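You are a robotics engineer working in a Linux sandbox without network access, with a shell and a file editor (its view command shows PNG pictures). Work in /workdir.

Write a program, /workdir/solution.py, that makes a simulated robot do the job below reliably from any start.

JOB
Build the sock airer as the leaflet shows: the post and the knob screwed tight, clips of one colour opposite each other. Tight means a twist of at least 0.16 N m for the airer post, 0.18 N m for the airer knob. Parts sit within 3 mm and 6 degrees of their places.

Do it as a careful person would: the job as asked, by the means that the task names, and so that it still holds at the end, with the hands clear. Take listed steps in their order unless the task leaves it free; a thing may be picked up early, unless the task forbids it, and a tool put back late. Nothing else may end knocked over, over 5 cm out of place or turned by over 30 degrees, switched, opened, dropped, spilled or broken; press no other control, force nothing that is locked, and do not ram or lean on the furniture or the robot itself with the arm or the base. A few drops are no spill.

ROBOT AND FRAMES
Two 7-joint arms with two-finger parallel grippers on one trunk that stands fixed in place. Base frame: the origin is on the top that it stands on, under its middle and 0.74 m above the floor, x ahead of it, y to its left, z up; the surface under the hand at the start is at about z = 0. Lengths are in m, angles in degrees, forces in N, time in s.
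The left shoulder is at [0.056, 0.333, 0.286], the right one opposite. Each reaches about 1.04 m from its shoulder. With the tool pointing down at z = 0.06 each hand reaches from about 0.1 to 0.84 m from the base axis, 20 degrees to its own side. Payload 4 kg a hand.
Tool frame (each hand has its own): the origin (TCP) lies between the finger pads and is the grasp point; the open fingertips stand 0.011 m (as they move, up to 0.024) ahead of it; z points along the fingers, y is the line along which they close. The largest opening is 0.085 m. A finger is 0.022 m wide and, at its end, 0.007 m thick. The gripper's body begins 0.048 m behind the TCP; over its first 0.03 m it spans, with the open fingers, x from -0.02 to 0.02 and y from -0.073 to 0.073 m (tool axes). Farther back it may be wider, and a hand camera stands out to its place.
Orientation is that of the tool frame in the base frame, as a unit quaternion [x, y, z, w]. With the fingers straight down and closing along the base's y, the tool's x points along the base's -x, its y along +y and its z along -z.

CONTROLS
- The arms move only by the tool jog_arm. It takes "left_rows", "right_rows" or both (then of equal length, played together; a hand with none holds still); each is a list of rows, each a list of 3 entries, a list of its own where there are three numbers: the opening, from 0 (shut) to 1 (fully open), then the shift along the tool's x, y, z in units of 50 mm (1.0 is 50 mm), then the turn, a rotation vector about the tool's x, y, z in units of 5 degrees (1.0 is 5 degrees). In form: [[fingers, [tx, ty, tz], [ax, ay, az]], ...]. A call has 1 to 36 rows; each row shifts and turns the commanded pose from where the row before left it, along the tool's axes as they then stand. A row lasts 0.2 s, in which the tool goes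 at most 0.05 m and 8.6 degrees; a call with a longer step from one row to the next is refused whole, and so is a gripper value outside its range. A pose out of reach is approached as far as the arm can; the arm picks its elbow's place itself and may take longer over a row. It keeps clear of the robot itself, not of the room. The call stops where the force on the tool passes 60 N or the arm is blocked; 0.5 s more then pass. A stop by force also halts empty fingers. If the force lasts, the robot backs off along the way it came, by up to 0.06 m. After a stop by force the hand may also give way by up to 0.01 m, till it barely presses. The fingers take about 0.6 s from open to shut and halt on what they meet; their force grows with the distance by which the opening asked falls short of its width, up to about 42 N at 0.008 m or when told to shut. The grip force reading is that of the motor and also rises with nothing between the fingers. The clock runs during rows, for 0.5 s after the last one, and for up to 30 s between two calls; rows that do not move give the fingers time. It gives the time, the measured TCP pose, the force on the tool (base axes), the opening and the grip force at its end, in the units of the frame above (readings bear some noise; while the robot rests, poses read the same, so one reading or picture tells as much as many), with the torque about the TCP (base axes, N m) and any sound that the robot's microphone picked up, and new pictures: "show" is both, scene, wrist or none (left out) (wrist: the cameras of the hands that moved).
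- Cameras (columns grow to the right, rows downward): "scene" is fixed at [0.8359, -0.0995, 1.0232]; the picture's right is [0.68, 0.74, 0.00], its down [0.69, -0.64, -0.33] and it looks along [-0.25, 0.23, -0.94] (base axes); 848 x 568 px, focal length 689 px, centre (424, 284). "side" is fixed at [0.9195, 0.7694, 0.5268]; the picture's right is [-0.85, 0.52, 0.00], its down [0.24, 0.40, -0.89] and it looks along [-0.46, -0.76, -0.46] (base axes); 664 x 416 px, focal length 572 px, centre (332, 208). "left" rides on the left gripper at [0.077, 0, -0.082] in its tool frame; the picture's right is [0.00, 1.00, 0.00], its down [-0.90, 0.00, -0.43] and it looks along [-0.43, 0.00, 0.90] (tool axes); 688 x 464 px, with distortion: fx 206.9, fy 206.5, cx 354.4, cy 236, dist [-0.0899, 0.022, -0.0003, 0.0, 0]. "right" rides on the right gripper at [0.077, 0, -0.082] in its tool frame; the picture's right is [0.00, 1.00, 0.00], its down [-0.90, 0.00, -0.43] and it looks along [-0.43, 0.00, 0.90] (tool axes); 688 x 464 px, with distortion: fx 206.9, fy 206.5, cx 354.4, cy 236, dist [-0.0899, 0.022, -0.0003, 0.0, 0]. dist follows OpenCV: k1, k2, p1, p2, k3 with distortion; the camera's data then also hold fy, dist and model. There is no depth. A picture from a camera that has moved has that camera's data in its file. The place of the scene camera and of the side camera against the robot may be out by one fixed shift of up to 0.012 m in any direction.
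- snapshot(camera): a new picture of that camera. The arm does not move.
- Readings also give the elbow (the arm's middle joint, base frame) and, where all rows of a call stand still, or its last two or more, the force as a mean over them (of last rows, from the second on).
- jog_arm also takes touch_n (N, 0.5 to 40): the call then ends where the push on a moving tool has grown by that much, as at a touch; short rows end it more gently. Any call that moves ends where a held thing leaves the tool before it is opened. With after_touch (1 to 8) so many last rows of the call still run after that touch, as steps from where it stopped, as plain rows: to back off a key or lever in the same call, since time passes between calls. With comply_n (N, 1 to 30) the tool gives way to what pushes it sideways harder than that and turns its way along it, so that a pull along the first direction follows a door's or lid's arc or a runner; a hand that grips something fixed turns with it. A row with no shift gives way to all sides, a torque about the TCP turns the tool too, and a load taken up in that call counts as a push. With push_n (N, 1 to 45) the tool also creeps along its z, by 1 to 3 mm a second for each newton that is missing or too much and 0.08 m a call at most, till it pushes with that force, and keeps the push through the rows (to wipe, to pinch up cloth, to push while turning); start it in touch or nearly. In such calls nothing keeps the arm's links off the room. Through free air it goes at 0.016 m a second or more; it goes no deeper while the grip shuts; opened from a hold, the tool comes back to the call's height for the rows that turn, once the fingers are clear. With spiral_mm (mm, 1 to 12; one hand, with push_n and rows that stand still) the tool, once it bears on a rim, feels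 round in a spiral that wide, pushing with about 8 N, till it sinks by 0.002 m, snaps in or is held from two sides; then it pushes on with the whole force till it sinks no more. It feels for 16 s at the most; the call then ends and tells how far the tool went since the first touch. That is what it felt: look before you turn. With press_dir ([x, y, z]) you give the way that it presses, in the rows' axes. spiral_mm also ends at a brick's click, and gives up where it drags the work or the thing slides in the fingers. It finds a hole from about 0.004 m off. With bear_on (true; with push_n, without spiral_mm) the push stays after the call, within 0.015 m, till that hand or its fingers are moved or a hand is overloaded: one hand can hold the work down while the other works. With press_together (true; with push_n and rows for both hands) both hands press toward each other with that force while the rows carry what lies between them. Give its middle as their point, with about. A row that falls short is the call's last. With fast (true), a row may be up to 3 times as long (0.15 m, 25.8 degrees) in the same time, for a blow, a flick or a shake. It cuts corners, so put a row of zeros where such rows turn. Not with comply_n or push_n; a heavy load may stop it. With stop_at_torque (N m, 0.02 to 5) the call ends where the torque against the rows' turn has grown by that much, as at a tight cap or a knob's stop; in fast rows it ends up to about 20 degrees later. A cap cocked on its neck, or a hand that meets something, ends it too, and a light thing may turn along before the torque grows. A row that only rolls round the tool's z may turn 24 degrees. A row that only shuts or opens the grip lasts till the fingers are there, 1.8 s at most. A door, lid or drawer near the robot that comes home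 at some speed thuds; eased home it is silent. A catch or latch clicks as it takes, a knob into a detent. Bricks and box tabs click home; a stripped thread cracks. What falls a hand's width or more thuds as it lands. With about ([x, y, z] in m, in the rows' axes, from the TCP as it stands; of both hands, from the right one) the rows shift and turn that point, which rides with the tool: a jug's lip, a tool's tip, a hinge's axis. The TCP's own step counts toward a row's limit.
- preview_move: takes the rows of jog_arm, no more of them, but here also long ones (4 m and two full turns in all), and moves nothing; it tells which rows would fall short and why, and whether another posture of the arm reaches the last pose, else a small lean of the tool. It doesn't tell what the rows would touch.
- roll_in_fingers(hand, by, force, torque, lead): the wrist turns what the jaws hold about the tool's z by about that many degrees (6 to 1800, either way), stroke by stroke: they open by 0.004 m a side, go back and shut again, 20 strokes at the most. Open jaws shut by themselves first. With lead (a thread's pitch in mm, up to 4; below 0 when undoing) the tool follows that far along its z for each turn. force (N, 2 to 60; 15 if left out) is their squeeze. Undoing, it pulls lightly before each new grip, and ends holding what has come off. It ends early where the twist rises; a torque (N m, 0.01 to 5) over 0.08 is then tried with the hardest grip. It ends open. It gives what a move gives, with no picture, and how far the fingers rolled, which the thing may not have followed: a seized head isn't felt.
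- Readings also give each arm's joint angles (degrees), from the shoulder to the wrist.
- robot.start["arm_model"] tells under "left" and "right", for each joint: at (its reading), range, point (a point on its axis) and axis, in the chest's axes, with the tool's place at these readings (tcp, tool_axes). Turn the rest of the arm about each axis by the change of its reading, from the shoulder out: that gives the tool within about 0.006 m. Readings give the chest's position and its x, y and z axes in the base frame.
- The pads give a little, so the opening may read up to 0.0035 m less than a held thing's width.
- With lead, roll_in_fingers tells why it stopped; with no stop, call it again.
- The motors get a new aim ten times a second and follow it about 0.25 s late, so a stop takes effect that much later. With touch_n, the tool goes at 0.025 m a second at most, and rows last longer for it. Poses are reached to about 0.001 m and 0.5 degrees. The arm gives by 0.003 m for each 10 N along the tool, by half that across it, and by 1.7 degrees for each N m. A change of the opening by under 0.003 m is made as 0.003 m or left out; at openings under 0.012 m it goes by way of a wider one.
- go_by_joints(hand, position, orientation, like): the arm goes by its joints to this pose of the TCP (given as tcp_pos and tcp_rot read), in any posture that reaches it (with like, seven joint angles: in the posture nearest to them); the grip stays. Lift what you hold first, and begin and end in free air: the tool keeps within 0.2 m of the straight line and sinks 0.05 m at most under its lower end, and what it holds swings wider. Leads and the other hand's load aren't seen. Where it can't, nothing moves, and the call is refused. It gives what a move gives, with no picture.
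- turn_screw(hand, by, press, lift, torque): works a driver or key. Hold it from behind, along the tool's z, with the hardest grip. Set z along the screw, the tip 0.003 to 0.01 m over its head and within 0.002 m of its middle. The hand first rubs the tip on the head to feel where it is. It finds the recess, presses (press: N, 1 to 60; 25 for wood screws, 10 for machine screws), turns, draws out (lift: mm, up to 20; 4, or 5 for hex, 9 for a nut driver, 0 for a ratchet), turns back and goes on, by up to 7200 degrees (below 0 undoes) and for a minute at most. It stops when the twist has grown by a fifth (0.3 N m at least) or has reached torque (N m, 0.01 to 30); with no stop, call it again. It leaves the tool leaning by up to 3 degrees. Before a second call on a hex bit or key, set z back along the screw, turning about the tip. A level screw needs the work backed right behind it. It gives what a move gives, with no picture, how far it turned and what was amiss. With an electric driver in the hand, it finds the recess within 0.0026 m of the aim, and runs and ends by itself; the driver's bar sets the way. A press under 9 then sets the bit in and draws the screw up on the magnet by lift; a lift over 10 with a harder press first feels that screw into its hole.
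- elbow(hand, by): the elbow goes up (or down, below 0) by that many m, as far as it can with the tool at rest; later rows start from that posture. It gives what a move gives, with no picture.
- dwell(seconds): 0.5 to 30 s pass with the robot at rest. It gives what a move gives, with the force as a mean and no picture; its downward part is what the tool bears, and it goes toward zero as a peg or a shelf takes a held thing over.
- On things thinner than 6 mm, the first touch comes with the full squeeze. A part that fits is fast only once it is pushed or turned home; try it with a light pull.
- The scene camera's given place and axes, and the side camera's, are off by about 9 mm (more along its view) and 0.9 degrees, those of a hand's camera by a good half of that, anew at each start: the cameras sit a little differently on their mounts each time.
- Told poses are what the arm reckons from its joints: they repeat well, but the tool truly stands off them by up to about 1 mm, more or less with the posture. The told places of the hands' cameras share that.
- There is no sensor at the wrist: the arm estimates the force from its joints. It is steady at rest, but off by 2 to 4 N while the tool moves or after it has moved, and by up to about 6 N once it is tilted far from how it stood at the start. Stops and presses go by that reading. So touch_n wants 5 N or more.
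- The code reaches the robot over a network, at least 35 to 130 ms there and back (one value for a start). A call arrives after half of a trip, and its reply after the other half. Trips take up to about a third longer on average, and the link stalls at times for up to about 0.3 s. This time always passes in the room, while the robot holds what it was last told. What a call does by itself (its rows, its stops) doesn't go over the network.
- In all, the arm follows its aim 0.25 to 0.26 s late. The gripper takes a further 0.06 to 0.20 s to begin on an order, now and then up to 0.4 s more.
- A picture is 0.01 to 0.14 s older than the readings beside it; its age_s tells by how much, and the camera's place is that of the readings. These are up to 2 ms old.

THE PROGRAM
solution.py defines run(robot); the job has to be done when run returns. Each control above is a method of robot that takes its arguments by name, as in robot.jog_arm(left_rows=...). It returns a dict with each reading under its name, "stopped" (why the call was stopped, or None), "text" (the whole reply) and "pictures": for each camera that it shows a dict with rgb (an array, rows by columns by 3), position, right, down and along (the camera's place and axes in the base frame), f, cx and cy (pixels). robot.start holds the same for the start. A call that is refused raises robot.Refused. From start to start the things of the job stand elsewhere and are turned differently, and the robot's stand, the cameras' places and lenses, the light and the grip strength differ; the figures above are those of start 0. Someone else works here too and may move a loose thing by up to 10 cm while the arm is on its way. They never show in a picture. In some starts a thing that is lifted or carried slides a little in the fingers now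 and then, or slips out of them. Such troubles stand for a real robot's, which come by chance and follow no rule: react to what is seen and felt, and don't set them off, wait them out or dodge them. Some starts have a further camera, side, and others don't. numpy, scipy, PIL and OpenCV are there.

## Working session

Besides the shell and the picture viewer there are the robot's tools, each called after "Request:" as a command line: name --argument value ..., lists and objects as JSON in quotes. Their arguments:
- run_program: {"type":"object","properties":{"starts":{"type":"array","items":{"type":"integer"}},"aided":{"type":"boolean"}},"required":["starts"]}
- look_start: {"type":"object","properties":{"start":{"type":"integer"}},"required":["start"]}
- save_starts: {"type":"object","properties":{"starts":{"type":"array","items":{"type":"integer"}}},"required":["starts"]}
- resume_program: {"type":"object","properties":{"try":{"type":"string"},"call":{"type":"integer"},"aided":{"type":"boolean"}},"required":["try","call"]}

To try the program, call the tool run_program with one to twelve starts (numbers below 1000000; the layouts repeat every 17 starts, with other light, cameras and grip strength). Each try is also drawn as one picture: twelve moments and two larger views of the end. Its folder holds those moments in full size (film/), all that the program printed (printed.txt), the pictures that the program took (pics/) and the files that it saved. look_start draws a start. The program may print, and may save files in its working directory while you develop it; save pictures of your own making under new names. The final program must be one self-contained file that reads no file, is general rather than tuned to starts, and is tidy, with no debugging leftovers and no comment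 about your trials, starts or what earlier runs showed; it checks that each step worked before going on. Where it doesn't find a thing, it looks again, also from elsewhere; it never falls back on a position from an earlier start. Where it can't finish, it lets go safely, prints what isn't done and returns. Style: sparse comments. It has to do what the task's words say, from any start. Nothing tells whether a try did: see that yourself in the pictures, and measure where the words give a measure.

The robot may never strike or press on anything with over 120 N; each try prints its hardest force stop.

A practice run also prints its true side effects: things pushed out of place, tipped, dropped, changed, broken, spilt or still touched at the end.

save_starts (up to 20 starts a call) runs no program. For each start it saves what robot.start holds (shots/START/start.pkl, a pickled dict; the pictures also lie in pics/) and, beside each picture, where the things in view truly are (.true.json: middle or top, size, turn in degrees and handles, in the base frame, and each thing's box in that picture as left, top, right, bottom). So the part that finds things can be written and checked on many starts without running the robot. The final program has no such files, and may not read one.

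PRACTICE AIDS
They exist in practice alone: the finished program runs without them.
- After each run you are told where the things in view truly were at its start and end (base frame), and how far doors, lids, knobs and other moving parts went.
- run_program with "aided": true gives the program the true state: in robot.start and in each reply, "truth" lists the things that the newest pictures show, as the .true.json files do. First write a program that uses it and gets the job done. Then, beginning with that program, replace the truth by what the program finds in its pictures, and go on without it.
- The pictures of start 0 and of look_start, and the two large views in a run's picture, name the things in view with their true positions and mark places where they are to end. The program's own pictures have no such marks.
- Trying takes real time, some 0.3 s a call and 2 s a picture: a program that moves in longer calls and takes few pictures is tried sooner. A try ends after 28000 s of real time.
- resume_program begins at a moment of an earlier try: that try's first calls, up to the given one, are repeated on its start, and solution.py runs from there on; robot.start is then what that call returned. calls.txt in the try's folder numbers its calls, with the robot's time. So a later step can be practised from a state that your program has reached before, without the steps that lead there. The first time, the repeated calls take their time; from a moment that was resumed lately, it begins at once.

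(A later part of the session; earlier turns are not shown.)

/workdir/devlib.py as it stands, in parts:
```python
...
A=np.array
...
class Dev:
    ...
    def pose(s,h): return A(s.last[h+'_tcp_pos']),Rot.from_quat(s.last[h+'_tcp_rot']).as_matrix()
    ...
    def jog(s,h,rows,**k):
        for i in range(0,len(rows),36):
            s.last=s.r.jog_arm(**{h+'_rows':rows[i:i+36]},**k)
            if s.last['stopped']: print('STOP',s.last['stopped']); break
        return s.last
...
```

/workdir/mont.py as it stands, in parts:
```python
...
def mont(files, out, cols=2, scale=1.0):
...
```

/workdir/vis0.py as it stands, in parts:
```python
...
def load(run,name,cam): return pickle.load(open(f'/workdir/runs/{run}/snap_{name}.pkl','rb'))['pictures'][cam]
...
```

Request:
resume_program --try "007_start7" --call 39 --aided true

```text
start 7: the program ran to its end; ended at 100 s after 62 calls; force stops 0; side effects: sa post is still touched; picture: runs/014_start7/film.png
truly, at the start (base frame, m): airer foot middle [0.488, 0.015, 0.021], turned 64.0 degrees; airer hub middle [0.481, -0.253, 0.014], turned 66.0 degrees; airer arm middle [0.593, 0.223, 0.07], turned 80.0 degrees; orange sock clip middle [0.61, 0.323, 0.047], turned 80.0 degrees; airer arm middle [0.538, 0.232, 0.07], turned 80.0 degrees; blue sock clip middle [0.5, 0.342, 0.047], turned 80.0 degrees; airer arm middle [0.483, 0.242, 0.07], turned 80.0 degrees; orange sock clip middle [0.555, 0.332, 0.047], turned 80.0 degrees; airer arm middle [0.428, 0.251, 0.07], turned 80.0 degrees; blue sock clip middle [0.445, 0.351, 0.047], turned 80.0 degrees; lock disc middle [0.597, -0.243, 0.009], turned 96.0 degrees; airer post middle [0.449, -0.325, 0.076], turned 90.0 degrees; airer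 knob middle [0.577, -0.301, 0.019], turned 101.0 degrees; sock airer leaflet middle [0.205, -0.011, 0.133], turned 78.0 degrees; airer arm tray middle [0.518, 0.278, 0.037], turned 80.0 degrees; airer post tray middle [0.524, -0.275, 0.009], turned 90.0 degrees
truly, at the end (base frame, m): airer foot middle [0.485, 0.01, 0.021], turned 64.0 degrees; airer hub middle [0.481, -0.253, 0.014], turned 66.0 degrees; airer arm middle [0.593, 0.223, 0.07], turned 80.0 degrees; orange sock clip middle [0.61, 0.323, 0.047], turned 80.0 degrees; airer arm middle [0.538, 0.232, 0.07], turned 80.0 degrees; blue sock clip middle [0.5, 0.342, 0.047], turned 80.0 degrees; airer arm middle [0.483, 0.242, 0.07], turned 80.0 degrees; orange sock clip middle [0.555, 0.332, 0.047], turned 80.0 degrees; airer arm middle [0.428, 0.251, 0.07], turned 80.0 degrees; blue sock clip middle [0.445, 0.351, 0.047], turned 80.0 degrees; lock disc middle [0.597, -0.243, 0.009], turned 96.0 degrees; airer post middle [0.488, 0.012, 0.126], turned 88.0 degrees; airer knob middle [0.582, -0.3, 0.019], turned 11.0 degrees; sock airer leaflet middle [0.205, -0.011, 0.133], turned 78.0 degrees; airer arm tray middle [0.518, 0.278, 0.037], turned 80.0 degrees; airer post tray middle [0.524, -0.275, 0.009], turned 90.0 degrees
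, 0.5]] [1.000e-01 6.000e-01 1.285e+02] [-0.6, -1.0, 5.8] False
STOP stopped in row 5 (right hand): the force on the tool changed by as much as was asked; the commanded pose now lies on the row's line, as far along as the tool got
(0, 0.7) [[0.6, -0.5], [0.2, -0.3], [-0.1, 0.0]] [-1.000e-01  1.200e+00  1.382e+02] [-1.6, 0.0, 0.0] True
STOP stopped in row 5 (right hand): the force on the tool changed by as much as was asked; the commanded pose now lies on the row's line, as far along as the tool got
(0, 1.4) [[-0.5, 0.2], [0.2, 0.4], [0.6, -0.7]] [ -0.2   1.4 137.2] [-0.6, -1.0, -0.7] True
STOP stopped in row 6 (right hand): the force on the tool changed by as much as was asked; the commanded pose now lies on the row's line, as far along as the tool got
(0, 2.1) [[-0.1, -0.1], [0.0, -0.3], [0.0, -0.1]] [ -0.3   2.5 137.7] [-0.9, -0.9, -0.2] True
STOP stopped in row 5 (right hand): the force on the tool changed by as much as was asked; the commanded pose now lies on the row's line, as far along as the tool got
(0, 3) [[0.5, 0.1], [-0.1, 0.3], [0.1, -0.7]] [  0.    3.2 136.5] [-0.1, -1.7, -0.9] True
STOP stopped in row 6 (right hand): the force on the tool changed by as much as was asked; the commanded pose now lies on the row's line, as far along as the tool got
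(0.7, 0) [[0.5, -0.1], [-0.4, -0.3], [-0.6, -0.1]] [  1.    0.2 138.6] [-0.8, -0.6, 1.1] True
STOP stopped in row 5 (right hand): the force on the tool changed by as much as was asked; the commanded pose now lies on the row's line, as far along as the tool got
(1.4, 0) [[0.5, 0.5], [0.7, 0.0], [-0.6, -0.2]] [  0.9   0.3 138.6] [-0.6, 0.3, 0.5] True
STOP stopped in row 5 (right hand): the force on the tool changed by as much as was asked; the commanded pose now lies on the row's line, as far along as the tool got
(2.1, 0) [[-0.2, 0.7], [0.0, -0.5], [0.4, 0.5]] [  2.1   0.2 138.3] [-0.6, 0.2, 0.4] True
STOP stopped in row 5 (right hand): the force on the tool changed by as much as was asked; the commanded pose now lies on the row's line, as far along as the tool got
(-1.4, 0) [[0.0, -0.6], [-0.3, 0.7], [0.2, -0.3]] [ -1.3  -0.3 138.6] [-1.0, -1.3, 0.9] True
STOP stopped in row 5 (right hand): the force on the tool changed by as much as was asked; the commanded pose now lies on the row's line, as far along as the tool got
(0, -1.4) [[0.1, 0.3], [-0.3, 0.0], [-0.2, 0.5]] [  0.3  -2.1 138.5] [-1.2, -0.7, 0.4] True
   TRUE [('foot', [0.485, 0.01, 0.021], 64.0, 0), ('post', [0.487, 0.012, 0.126], 88.0, 6)]
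```

```bash
cd /workdir; cat > solution.py <<'E'
import sys; sys.path.insert(0,'/workdir')
from devlib import *
np.set_printoptions(precision=1,suppress=True,linewidth=250)
def run(robot):
    robot.start=robot.dwell(seconds=0.5); d=Dev(robot); d.open['right']=0
    h='right'
    def row(v): return [0,(A(v)/50).tolist(),[0,0,0]]
    d.jog(h,[row([0,0,-40])]*2)
    p0,R=d.pose(h); cmd=np.zeros(3)
    def test(lab,seq,**k):
        nonlocal cmd
        E=[]
        for rows in seq:
            d.jog(h,[row(v) for v in rows],**k); cmd=cmd+np.sum(rows,0); E.append(R.T@(d.pose(h)[0]-p0)*1000-cmd)
        print(lab); print(A(E).T)
    test('1mm',[[(0,0,1)]]*12)
    test('0.3mm',[[(0,0,.3)]]*10)
    test('zero',[[(0,0,0)]*3]*3)
    test('3mm slow',[[(0,0,.5)]*6]*6)
    test('-4mm',[[(0,0,-4)]]*8)
    test('2mm touch',[[(0,0,2)]]*8,touch_n=10)
    test('2mm comply',[[(0,0,2)]]*8,comply_n=10)
    test('degauss',[[(0,0,-5)]+[tuple(A([1,1,1])*a) for a in(3,-5,3.3,-2.2,1.5,-1,.6,-.2)]]*6)
E
```

```text
(no output)
```

Request:
resume_program --try "007_start7" --call 39

```text
start 7: the program ran to its end; ended at 110 s after 63 calls; force stops 0; side effects: sa post is still touched; picture: runs/015_start7/film.png
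truly, at the start (base frame, m): airer foot middle [0.488, 0.015, 0.021], turned 64.0 degrees; airer hub middle [0.481, -0.253, 0.014], turned 66.0 degrees; airer arm middle [0.593, 0.223, 0.07], turned 80.0 degrees; orange sock clip middle [0.61, 0.323, 0.047], turned 80.0 degrees; airer arm middle [0.538, 0.232, 0.07], turned 80.0 degrees; blue sock clip middle [0.5, 0.342, 0.047], turned 80.0 degrees; airer arm middle [0.483, 0.242, 0.07], turned 80.0 degrees; orange sock clip middle [0.555, 0.332, 0.047], turned 80.0 degrees; airer arm middle [0.428, 0.251, 0.07], turned 80.0 degrees; blue sock clip middle [0.445, 0.351, 0.047], turned 80.0 degrees; lock disc middle [0.597, -0.243, 0.009], turned 96.0 degrees; airer post middle [0.449, -0.325, 0.076], turned 90.0 degrees; airer knob middle [0.577, -0.301, 0.019], turned 101.0 degrees; sock airer leaflet middle [0.205, -0.011, 0.133], turned 78.0 degrees; airer arm tray middle [0.518, 0.278, 0.037], turned 80.0 degrees; airer post tray middle [0.524, -0.275, 0.009], turned 90.0 degrees
truly, at the end (base frame, m): airer foot middle [0.488, 0.015, 0.021], turned 64.0 degrees; airer hub middle [0.481, -0.253, 0.014], turned 66.0 degrees; airer arm middle [0.593, 0.223, 0.07], turned 80.0 degrees; orange sock clip middle [0.61, 0.323, 0.047], turned 80.0 degrees; airer arm middle [0.538, 0.232, 0.07], turned 80.0 degrees; blue sock clip middle [0.5, 0.342, 0.047], turned 80.0 degrees; airer arm middle [0.483, 0.242, 0.07], turned 80.0 degrees; orange sock clip middle [0.555, 0.332, 0.047], turned 80.0 degrees; airer arm middle [0.428, 0.251, 0.07], turned 80.0 degrees; blue sock clip middle [0.445, 0.351, 0.047], turned 80.0 degrees; lock disc middle [0.597, -0.243, 0.009], turned 96.0 degrees; airer post middle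 [0.488, 0.015, 0.198], turned 90.0 degrees; airer knob middle [0.582, -0.3, 0.019], turned 11.0 degrees; sock airer leaflet middle [0.205, -0.011, 0.133], turned 78.0 degrees; airer arm tray middle [0.518, 0.278, 0.037], turned 80.0 degrees; airer post tray middle [0.524, -0.275, 0.009], turned 90.0 degrees
1mm
[[-0.1 -0.1 -0.4 -0.4 -0.3 -0.2 -0.2 -0.1 -0.1 -0.2  0.1  0.1]
 [-0.1 -0.1 -0.3 -0.3 -0.4 -0.2 -0.2 -0.5 -0.5  0.6  0.4  0.4]
 [ 1.   0.2  0.8  0.1  0.8  1.   0.3  0.9  1.2  0.5  0.9  0.2]]
0.3mm
[[ 0.3  0.3  0.3  0.1  0.1  0.1  0.1 -0.1 -0.1 -0.1]
 [ 0.1 -0.   0.1  0.1  0.1  0.1 -0.  -0.  -0.  -0. ]
 [ 0.7  0.7  0.6  0.5  0.6  0.5  0.6  0.6  0.3  0.4]]
zero
[[-0.  -0.  -0.1]
 [-0.  -0.  -0. ]
 [ 0.3  0.3  0.3]]
3mm slow
[[ 0.2  0.2  0.2  0.3  0.4  0.5]
 [-0.1 -0.2  0.1  0.2 -0.1  0. ]
 [ 0.9  1.1  1.1  1.4  1.3  1.4]]
-4mm
[[ 0.3  0.5  0.4  0.4  0.6  0.4  0.3  0.1]
 [-0.2  0.  -0.1 -0.5 -0.1 -0.3  0.3  0.3]
 [ 0.1  0.6  0.7  0.6  0.8  1.   0.6  0.8]]
2mm touch
[[ 0.1 -0.1  0.3  0.1  0.2  0.4 -0.   0.1]
 [ 0.3  0.1  0.   0.4 -0.4  0.2 -0.1  0.2]
 [ 1.   0.6  0.6  0.6  0.8  0.5 -0.1  0.4]]
2mm comply
[[ 0.2  0.3  0.2  0.2  0.1  0.3  0.4  0.3]
 [ 0.2  0.1  0.2  0.3  0.4  0.3  0.3  0.3]
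 [-0.3 -0.5  0.4 -0.5  0.2 -0.6  0.3 -0.8]]
degauss
[[-0.2  0.1 -0.2  0.2 -0.2 -0.1]
 [ 0.3  0.2  0.4  0.5  0.   0. ]
 [-0.5 -0.3 -0.  -0.1 -0.5  0.1]]
```

```bash
cd /workdir && ls -la && cat devlib.py && cat kin.py
```

```text
total 72
drwxr-xr-x  8 agent agent 4096 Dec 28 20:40 .
drwxr-xr-x 22 root  root  4096 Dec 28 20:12 ..
drwxr-xr-x  2 agent agent 4096 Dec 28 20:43 __pycache__
-rw-r--r--  1 agent agent 1644 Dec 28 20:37 cal0.py
-rw-r--r--  1 agent agent 2144 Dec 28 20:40 cal1.py
-rw-r--r--  1 agent agent 3192 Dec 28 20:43 devlib.py
-rw-r--r--  1 agent agent  176 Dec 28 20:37 fix0_left.npy
-rw-r--r--  1 agent agent  176 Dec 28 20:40 fix0_right.npy
-rw-r--r--  1 agent agent 1229 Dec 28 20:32 kin.py
-rw-r--r--  1 agent agent  628 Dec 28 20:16 mont.py
drwxr-xr-x  2 agent agent 4096 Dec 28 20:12 pics
drwxr-xr-x 16 agent agent 4096 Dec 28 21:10 runs
drwxr-xr-x 19 agent agent 4096 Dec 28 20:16 shots
-rw-r--r--  1 agent agent  943 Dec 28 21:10 solution.py
drwxr-xr-x  3 agent agent 4096 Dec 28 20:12 start0
drwxr-xr-x  2 agent agent 4096 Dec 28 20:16 view
-rw-r--r--  1 agent agent 1779 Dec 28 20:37 vis0.py
import numpy as np, pickle, cv2
from scipy.spatial.transform import Rotation as Rot
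A=np.array
def unit(v): v=A(v,float); return v/np.linalg.norm(v)
def Rz(d): return Rot.from_euler('z',d,degrees=True).as_matrix()
def Ry(d): return Rot.from_euler('y',d,degrees=True).as_matrix()
def Rx(d): return Rot.from_euler('x',d,degrees=True).as_matrix()
DOWN=np.diag([-1.,1,-1])
def down(yaw=0,pitch=0): return Rz(yaw)@DOWN@Ry(pitch)
class Dev:
    def __init__(s,robot):
        s.r=robot; s.last=robot.start; s.open={h:min(1,robot.start[h+'_width']/0.085) for h in('left','right')}; s.n=0; s.log=[]
        s.truth=robot.start.get('truth')
    def pose(s,h): return A(s.last[h+'_tcp_pos']),Rot.from_quat(s.last[h+'_tcp_rot']).as_matrix()
    def rows(s,h,p,R,grip=None,step=0.045,ang=8,start=None):
        p0,R0=start or s.pose(h)
        if grip is not None: s.open[h]=grip
        rv=Rot.from_matrix(R0.T@R).as_rotvec()
        n=int(max(1,np.ceil(np.linalg.norm(A(p)-p0)/step),np.ceil(np.degrees(np.linalg.norm(rv))/ang)))
        out=[];Rc=R0
        for i in range(n):
            out.append([s.open[h],(Rc.T@(A(p)-p0)/n/0.05).tolist(),(np.degrees(rv)/n/5).tolist()])
            Rc=Rc@Rot.from_rotvec(rv/n).as_matrix()
        return out
    def jog(s,h,rows,**k):
        for i in range(0,len(rows),36):
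            s.last=s.r.jog_arm(**{h+'_rows':rows[i:i+36]},**k)
            if s.last['stopped']: print('STOP',s.last['stopped']); break
        return s.last
    def go(s,h,p,R=None,grip=None,step=0.045,ang=8,**k):
        if R is None: R=s.pose(h)[1]
        r=s.jog(h,s.rows(h,p,R,grip,step,ang),**k)
        q,Q=s.pose(h)
        print(f"go {h} t={r['time']:.1f} p={np.round(q,4)} err={np.round((q-A(p))*1000,1)} {np.degrees(np.linalg.norm(Rot.from_matrix(Q.T@R).as_rotvec())):.2f} F={r[h+'_force']} T={r[h+'_torque']} w={r[h+'_width']} g={r[h+'_grip_force']}")
        return r
    def grip(s,h,g):
        s.open[h]=g
        r=s.jog(h,[[g,[0,0,0],[0,0,0]]]*2)
        print('grip',h,g,r[h+'_width'],r[h+'_grip_force'],r[h+'_force']); return r
    def snap(s,cam,name=None):
        r=s.r.snapshot(camera=cam); r={**s.last,**r}
        pickle.dump(r,open(f'snap_{name or s.n}.pkl','wb')); s.n+=1
        return r['pictures'][cam]
    def find(s,name): return [t for t in s.truth if t['name']==name]
    def look(s,h,target,dist,yaw,pitch,name=None):
        R=down(yaw,pitch)
        cam=A(target)-R@A([-0.43,0,0.9])*dist
        s.go(h,cam-R@A([0.077,0,-0.082]),R)
        return s.snap(h,name)
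def gbj(d,h,p,R,like=None):
    k={} if like is None else {'like':[float(x) for x in like]}
    d.last=r=d.r.go_by_joints(hand=h,position=[float(x) for x in p],orientation=Rot.from_matrix(R).as_quat().tolist(),**k)
    print('gbj',r['time'],r[h+'_tcp_pos'],r[h+'_joint angles'],r['stopped']); return r
def tr(d,*names,cam='scene'):
    r=d.r.snapshot(camera=cam)
    print('   TRUE',[(t['name'].split()[-1],t.get('centre'),t.get('yaw'),t.get('tilt')) for t in r.get('truth',[]) if any(n in t['name'] and 'tray' not in t['name'] for n in names)]); return r
def extra(r):
    import re
    return ' | '.join(l for l in r['text'].split('\n') if not re.match(r'(left|right)_|chest|time',l))
import numpy as np
from scipy.spatial.transform import Rotation as Rot
A=np.array
class Chain:
    def __init__(s,m,chest):
        s.at=A(m['at']); s.pt=A(m['point'])+chest; s.ax=A(m['axis']); s.ax/=np.linalg.norm(s.ax,axis=1)[:,None]
        s.lim=A(m['range']); s.tcp=A(m['tcp'])+chest; s.R=A(m['tool_axes']).T
    def fk(s,q):
        R=np.eye(3); t=np.zeros(3); P=[];X=[]
        Rs=Rot.from_rotvec(s.ax*np.radians(q-s.at)[:,None]).as_matrix()
        for i in range(7):
            P.append(R@s.pt[i]+t); X.append(R@s.ax[i])
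            t=t+R@(s.pt[i]-Rs[i]@s.pt[i]); R=R@Rs[i]
        return R@s.tcp+t,R@s.R,A(P),A(X)
    def ik(s,p,R,q0,margin=6,it=60):
        q=A(q0,float); lo=s.lim[:,0]+margin; hi=s.lim[:,1]-margin
        for _ in range(it):
            c,C,P,X=s.fk(q)
            e=np.r_[p-c,0.3*Rot.from_matrix(R@C.T).as_rotvec()]
            if np.linalg.norm(e)<3e-4: return q
            J=np.r_[np.cross(X,c-P).T,0.3*X.T]
            dq=J.T@np.linalg.solve(J@J.T+1e-4*np.eye(6),e)
            free=~(((q<=lo)&(dq<0))|((q>=hi)&(dq>0)))
            J=J*free; dq=J.T@np.linalg.solve(J@J.T+1e-4*np.eye(6),e)
            q=np.clip(q+np.degrees(dq)*min(1,0.4/max(1e-9,np.abs(dq).max())),lo,hi)
        return None
```

```bash
cd /workdir && cat vis0.py && cat cal1.py && cat mont.py && ls runs shots shots/0 shots/0/pics && cat solution.py
```

```text
import numpy as np, cv2, pickle
from scipy.spatial.transform import Rotation as Rot
from scipy.optimize import least_squares
A=np.array
class View:
    def __init__(s,pic,fix=np.zeros(6)):
        s.rgb=pic['rgb'].astype(np.float32)
        s.R0=Rot.from_matrix(A([pic['right'],pic['down'],pic['along']]).T).as_matrix(); s.t0=A(pic['position'],float)
        s.f=A([pic['f'],pic.get('fy',pic['f'])]); s.c=A([pic['cx'],pic['cy']]); s.d=A(pic.get('dist',np.zeros(5)),float); s.set(fix)
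    def set(s,fix):
        s.t=s.t0+s.R0@fix[:3]; s.R=s.R0@Rot.from_rotvec(fix[3:]).as_matrix()
    def px(s,P):
        q=(A(P)-s.t)@s.R; z=np.maximum(q[...,2],1e-3); x=q[...,0]/z; y=q[...,1]/z
        r=x*x+y*y; k1,k2,p1,p2,k3=s.d; g=1+r*(k1+r*(k2+r*k3))
        return np.stack([x*g+2*p1*x*y+p2*(r+2*x*x),y*g+p1*(r+2*y*y)+2*p2*x*y],-1)*s.f+s.c
    def ortho(s,o,u,v,w,h,res):
        a,b=np.meshgrid((np.arange(int(w/res))+.5)*res-w/2,(np.arange(int(h/res))+.5)*res-h/2)
        m=s.px(A(o)+a[...,None]*A(u)+b[...,None]*A(v)).astype(np.float32)
        return cv2.remap(s.rgb,m[...,0],m[...,1],cv2.INTER_CUBIC)
def load(run,name,cam): return pickle.load(open(f'/workdir/runs/{run}/snap_{name}.pkl','rb'))['pictures'][cam]
def circle(c,r,z,n=72):
    a=np.arange(n)*2*np.pi/n
    return np.stack([c[0]+r*np.cos(a),c[1]+r*np.sin(a),0*a+z],1)
def grid(im,res,step=0.005):
    im=np.clip(im[:,:,::-1],0,255).astype(np.uint8).copy(); h,w=im.shape[:2]
    for k in range(-60,61):
        L=14 if k%2==0 else 7
        x=int(round(w/2-.5+k*step/res)); y=int(round(h/2-.5+k*step/res))
        cv2.line(im,(x,0),(x,L),(0,0,255)); cv2.line(im,(0,y),(L,y),(0,0,255))
        for j in range(-60,61,2):
            if k%2==0: cv2.circle(im,(x,int(round(h/2-.5+j*step/res))),1,(0,0,255),-1)
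    return im
from vis0 import *
np.set_printoptions(precision=2,suppress=True,linewidth=200)
from scipy.ndimage import map_coordinates
def model(x):
    # cx,cy,z,yaw,half,centre half,socket half,socket r
    c,s=np.cos(x[3]),np.sin(x[3]); M=A([[c,-s],[s,c]]); P=[];N=[];K=[]
    for k,(o,h,sg,n) in enumerate([((0,0),x[4],1,9),((0,0),x[5],-1,3)]+[((x[7]*a,x[7]*b),x[6],-1,3) for a,b in((1,0),(0,1),(-1,0),(0,-1))]):
        for d in A([(1,0),(0,1),(-1,0),(0,-1)]):
            for t in np.linspace(-1,1,n)*(.85 if k==0 else .5):
                P.append(A(o)+d*h+A([-d[1],d[0]])*h*t); N.append(d*sg); K.append(k)
    P=A(P)@M.T+x[:2]; N=A(N)@M.T
    return np.c_[P,np.full(len(P),x[2])],np.c_[N,np.zeros(len(N))],A(K)
V=[View(load('006_start0',f'hubR{k}','right')) for k in range(7)]
x=np.r_[0.474,-0.193,0.024,np.radians(-112),0.028,0.0057,0.0052,0.0175,np.zeros(6)]
for it,reach in enumerate((12,8,4,3,2,2)):
    obs=[]
    for v in V:
        v.set(x[8:]); P,N,K=model(x); p=v.px(P); t=v.px(P+np.cross([0,0,1],N)*1e-4)-p; n=np.c_[t[:,1],-t[:,0]]; n/=np.linalg.norm(n,axis=1)[:,None]
        n*=np.sign(np.sum(n*(v.px(P+N*1e-4)-p),1))[:,None]
        s=np.arange(-reach-.5,reach+.6,.125); q=p[:,None]+s[None,:,None]*n[:,None]
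        g=cv2.GaussianBlur(v.rgb[...,1] if it>1 else v.rgb[...,1]-v.rgb[...,0],(0,0),.6)
        pr=map_coordinates(g,[q[...,1],q[...,0]],order=3); d=-(pr[:,8:]-pr[:,:-8]); k=d.argmax(1); o=p+s[k+4][:,None]*n
        ok=(d.max(1)>4)&((K==0)|(it>1))
        obs.append((ok,n,o))
    def res(x):
        out=[];P,N,K=model(x)
        for v,(ok,n,o) in zip(V,obs):
            v.set(x[8:]); out.append(np.sum((v.px(P)-o)*n,1)[ok])
        return np.concatenate(out+[x[8:11]/0.005*.3,x[11:]/0.01*.3,(x[4:8]-[.028,.0057,.0052,.0175])/.01])
    r=least_squares(res,x,loss='soft_l1',f_scale=.2,x_scale=1e-3); x=r.x
    print(x[:3]*1000,np.degrees(x[3]).round(2),x[4:8]*1000,x[8:11]*1000,np.degrees(x[11:]),np.median(np.abs(r.fun)))
np.save('fix0_right.npy',x[8:])
P,N,K=model(x)
for v,(ok,n,o) in zip(V,obs):
    v.set(x[8:]); e=np.sum((v.px(P)-o)*n,1); sh=np.linalg.lstsq(n[ok],e[ok],rcond=None)[0]; print(sh, np.std(e[ok]-n[ok]@sh))
import sys, cv2, numpy as np
def mont(files, out, cols=2, scale=1.0):
    ims=[cv2.imread(f) if isinstance(f,str) else f for f in files]
    h=max(i.shape[0] for i in ims); w=max(i.shape[1] for i in ims)
    rows=(len(ims)+cols-1)//cols
    M=np.zeros((rows*h,cols*w,3),np.uint8)
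    for k,i in enumerate(ims):
        M[(k//cols)*h:(k//cols)*h+i.shape[0],(k%cols)*w:(k%cols)*w+i.shape[1]]=i
    if scale!=1: M=cv2.resize(M,None,fx=scale,fy=scale,interpolation=cv2.INTER_AREA if scale<1 else cv2.INTER_CUBIC)
    cv2.imwrite(out,M)
if __name__=='__main__':
    mont(sys.argv[4:],sys.argv[1],int(sys.argv[2]),float(sys.argv[3]))
runs:
002_start0
003_start0
004_start0
005_start0
006_start0
007_start7
008_start7
009_start7
010_start7
011_start7
012_start7
013_start7
014_start7
015_start7

shots:
0
1
10
11
12
13
14
15
16
2
3
4
5
6
7
8
9

shots/0:
pics
start.pkl

shots/0/pics:
000_left.json
000_left.png
000_left.true.json
000_right.json
000_right.png
000_right.true.json
000_scene.json
000_scene.png
000_scene.true.json
000_side.json
000_side.png
000_side.true.json
import sys; sys.path.insert(0,'/workdir')
from devlib import *
np.set_printoptions(precision=1,suppress=True,linewidth=250)
def run(robot):
    robot.start=robot.dwell(seconds=0.5); d=Dev(robot); d.open['right']=0
    h='right'
    def row(v): return [0,(A(v)/50).tolist(),[0,0,0]]
    d.jog(h,[row([0,0,-40])]*2)
    p0,R=d.pose(h); cmd=np.zeros(3)
    def test(lab,seq,**k):
        nonlocal cmd
        E=[]
        for rows in seq:
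            d.jog(h,[row(v) for v in rows],**k); cmd=cmd+np.sum(rows,0); E.append(R.T@(d.pose(h)[0]-p0)*1000-cmd)
        print(lab); print(A(E).T)
    test('1mm',[[(0,0,1)]]*12)
    test('0.3mm',[[(0,0,.3)]]*10)
    test('zero',[[(0,0,0)]*3]*3)
    test('3mm slow',[[(0,0,.5)]*6]*6)
    test('-4mm',[[(0,0,-4)]]*8)
    test('2mm touch',[[(0,0,2)]]*8,touch_n=10)
    test('2mm comply',[[(0,0,2)]]*8,comply_n=10)
    test('degauss',[[(0,0,-5)]+[tuple(A([1,1,1])*a) for a in(3,-5,3.3,-2.2,1.5,-1,.6,-.2)]]*6)
```

View /workdir/start0/pics/000_scene.png

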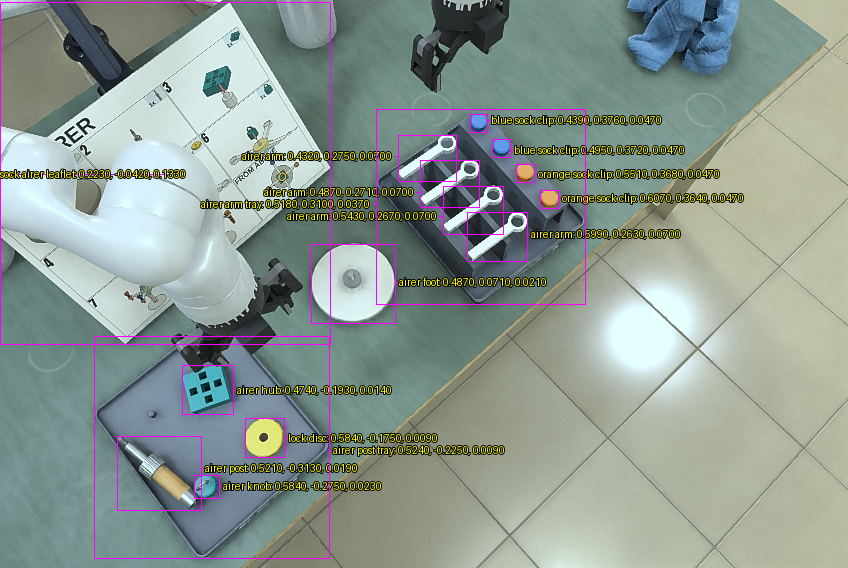

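```bash
cd /workdir && cat shots/0/pics/000_scene.true.json | head -c 5000; echo; ls runs/005_start0 runs/006_start0 runs/013_start7; python3 -c "
import pickle
s=pickle.load(open('shots/0/start.pkl','rb'))
print(s.keys()); print(s['pictures']['right'].keys()); print(s['arm_model']['right'])
"
```

```text
{"time_s": 0.0, "things": [{"name": "airer foot", "centre": [0.487, 0.071, 0.021], "size": [0.128, 0.128, 0.042], "yaw": 154.0, "tilt": 0, "foot_top_z": [0.0, 0.042], "box": [311, 244, 395, 323]}, {"name": "airer hub", "centre": [0.474, -0.193, 0.014], "size": [0.056, 0.056, 0.02], "yaw": -112.0, "tilt": 0, "foot_top_z": [0.004, 0.024], "box": [182, 365, 233, 414]}, {"name": "airer arm", "centre": [0.599, 0.263, 0.07], "size": [0.105, 0.028, 0.028], "yaw": 86.0, "tilt": 0, "foot_top_z": [0.056, 0.084], "box": [467, 212, 527, 261]}, {"name": "orange sock clip", "centre": [0.607, 0.364, 0.047], "size": [0.026, 0.026, 0.078], "yaw": 86.0, "tilt": 0, "foot_top_z": [0.008, 0.086], "box": [540, 190, 558, 208]}, {"name": "airer arm", "centre": [0.543, 0.267, 0.07], "size": [0.105, 0.028, 0.028], "yaw": 86.0, "tilt": 0, "foot_top_z": [0.056, 0.084], "box": [443, 186, 503, 234]}, {"name": "blue sock clip", "centre": [0.495, 0.372, 0.047], "size": [0.026, 0.026, 0.078], "yaw": 86.0, "tilt": 0, "foot_top_z": [0.008, 0.086], "box": [492, 139, 510, 157]}, {"name": "airer arm", "centre": [0.487, 0.271, 0.07], "size": [0.105, 0.028, 0.028], "yaw": 86.0, "tilt": 0, "foot_top_z": [0.056, 0.084], "box": [420, 160, 479, 207]}, {"name": "orange sock clip", "centre": [0.551, 0.368, 0.047], "size": [0.026, 0.026, 0.078], "yaw": 86.0, "tilt": 0, "foot_top_z": [0.008, 0.086], "box": [516, 164, 534, 182]}, {"name": "airer arm", "centre": [0.432, 0.275, 0.07], "size": [0.105, 0.028, 0.028], "yaw":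 86.0, "tilt": 0, "foot_top_z": [0.056, 0.084], "box": [398, 135, 456, 181]}, {"name": "blue sock clip", "centre": [0.439, 0.376, 0.047], "size": [0.026, 0.026, 0.078], "yaw": 86.0, "tilt": 0, "foot_top_z": [0.008, 0.086], "box": [470, 114, 487, 132]}, {"name": "lock disc", "centre": [0.584, -0.175, 0.009], "size": [0.054, 0.054, 0.01], "yaw": 90.0, "tilt": 0, "foot_top_z": [0.004, 0.014], "box": [245, 418, 284, 457]}, {"name": "airer post", "centre": [0.521, -0.313, 0.019], "size": [0.03, 0.03, 0.144], "yaw": 11.0, "tilt": 87, "foot_top_z": [0.0, 0.038], "box": [117, 436, 201, 510]}, {"name": "airer knob", "centre": [0.584, -0.275, 0.023], "size": [0.03, 0.03, 0.039], "yaw": 90.0, "tilt": 0, "foot_top_z": [0.004, 0.043], "box": [194, 475, 219, 498]}, {"name": "airer arm tray", "centre": [0.518, 0.31, 0.037], "size": [0.228, 0.268, 0.074], "yaw": 86.0, "tilt": 0, "foot_top_z": [0.0, 0.074], "box": [376, 109, 585, 304]}, {"name": "airer post tray", "centre": [0.524, -0.225, 0.009], "size": [0.228, 0.268, 0.017], "yaw": 90.0, "tilt": 0, "foot_top_z": [0.0, 0.017], "box": [94, 336, 329, 558]}, {"name": "sock airer leaflet", "centre": [0.223, -0.042, 0.133], "size": [0.42, 0.193, 0.265], "yaw": 94.0, "tilt": 0, "foot_top_z": [0.0, 0.265], "box": [0, 2, 330, 344]}]}
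runs/005_start0:
calls.txt
film
film.png
pics
printed.txt
snap_armend.pkl
snap_armheld.pkl
snap_armpre.pkl
snap_armside.pkl
snap_armup.pkl
snap_clipside.pkl
snap_clipside2.pkl
snap_clipup.pkl
snap_footside.pkl
snap_rack.pkl
solution.py

runs/006_start0:
calls.txt
film
film.png
pics
printed.txt
snap_arm0.pkl
snap_clip0.pkl
snap_disc0.pkl
snap_foot0.pkl
snap_hubL0.pkl
snap_hubL1.pkl
snap_hubL2.pkl
snap_hubL3.pkl
snap_hubL4.pkl
snap_hubL5.pkl
snap_hubL6.pkl
snap_hubR0.pkl
snap_hubR1.pkl
snap_hubR2.pkl
snap_hubR3.pkl
snap_hubR4.pkl
snap_hubR5.pkl
snap_hubR6.pkl
snap_knob0.pkl
snap_knob1.pkl
snap_post0.pkl
snap_post1.pkl
solution.py

runs/013_start7:
calls.txt
film
film.png
pics
printed.txt
snap_armover.pkl
snap_armpre.pkl
snap_armup.pkl
snap_hubL0.pkl
snap_hubL1.pkl
snap_hubL2.pkl
snap_hubL3.pkl
snap_hubL4.pkl
snap_hubheld.pkl
snap_hubon.pkl
snap_hubover.pkl
solution.py
dict_keys(['stopped', 'text', 'time', 'left_tcp_pos', 'left_tcp_rot', 'left_force', 'left_torque', 'left_width', 'left_grip_force', 'left_joint angles', 'left_elbow', 'right_tcp_pos', 'right_tcp_rot', 'right_force', 'right_torque', 'right_width', 'right_grip_force', 'right_joint angles', 'right_elbow', 'chest position', 'chest axes', 'pictures', 'arm_model'])
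dict_keys(['position', 'right', 'down', 'along', 'f', 'cx', 'cy', 'fy', 'dist', 'model', 'age_s', 'rgb'])
{'at': [10.96, 36.21, -28.71, 72.25, 17.05, 75.63, 140.9], 'range': [[-175.0, 175.0], [-126.0, 126.0], [-175.0, 175.0], [2.0, 145.0], [-175.0, 175.0], [-117.0, 117.0], [-175.0, 175.0]], 'point': [[0.06, -0.33, -0.1283], [0.061, -0.3353, 0.0], [0.1842, -0.3179, 0.1698], [0.3028, -0.2893, 0.3413], [0.4559, -0.1568, 0.2916], [0.5354, -0.0919, 0.2654], [0.5355, -0.0917, 0.0979]], 'axis': [[0.0, 0.0, 1.0], [-0.1901, 0.9818, 0.0], [-0.58, -0.1123, -0.8069], [-0.5472, 0.7874, 0.2837], [-0.7516, -0.6115, 0.2475], [-0.6312, 0.7756, -0.0004], [-0.0008, -0.0001, 1.0]], 'slides': [False, False, False, False, False, False, False], 'tcp': [0.5356, -0.0917, -0.0441], 'tool_axes': [[-1.0, -0.0006, -0.0008], [-0.0006, 1.0, 0.0001], [0.0008, 0.0001, -1.0]]}
```

```bash
cd /workdir && python3 - <<'E'
from vis0 import *
from mont import mont
ims=[]
for run,n,c in [('006_start0','post0','right'),('006_start0','knob0','right'),('006_start0','hubR0','right'),('013_start7','armover','left'),('013_start7','armpre','left'),('005_start0','clipup','left')]:
    ims.append(load(run,n,c)['rgb'][:,:,::-1].copy())
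mont(ims,'view/a.png',2,1.0)
E
```

```text
(no output)
```

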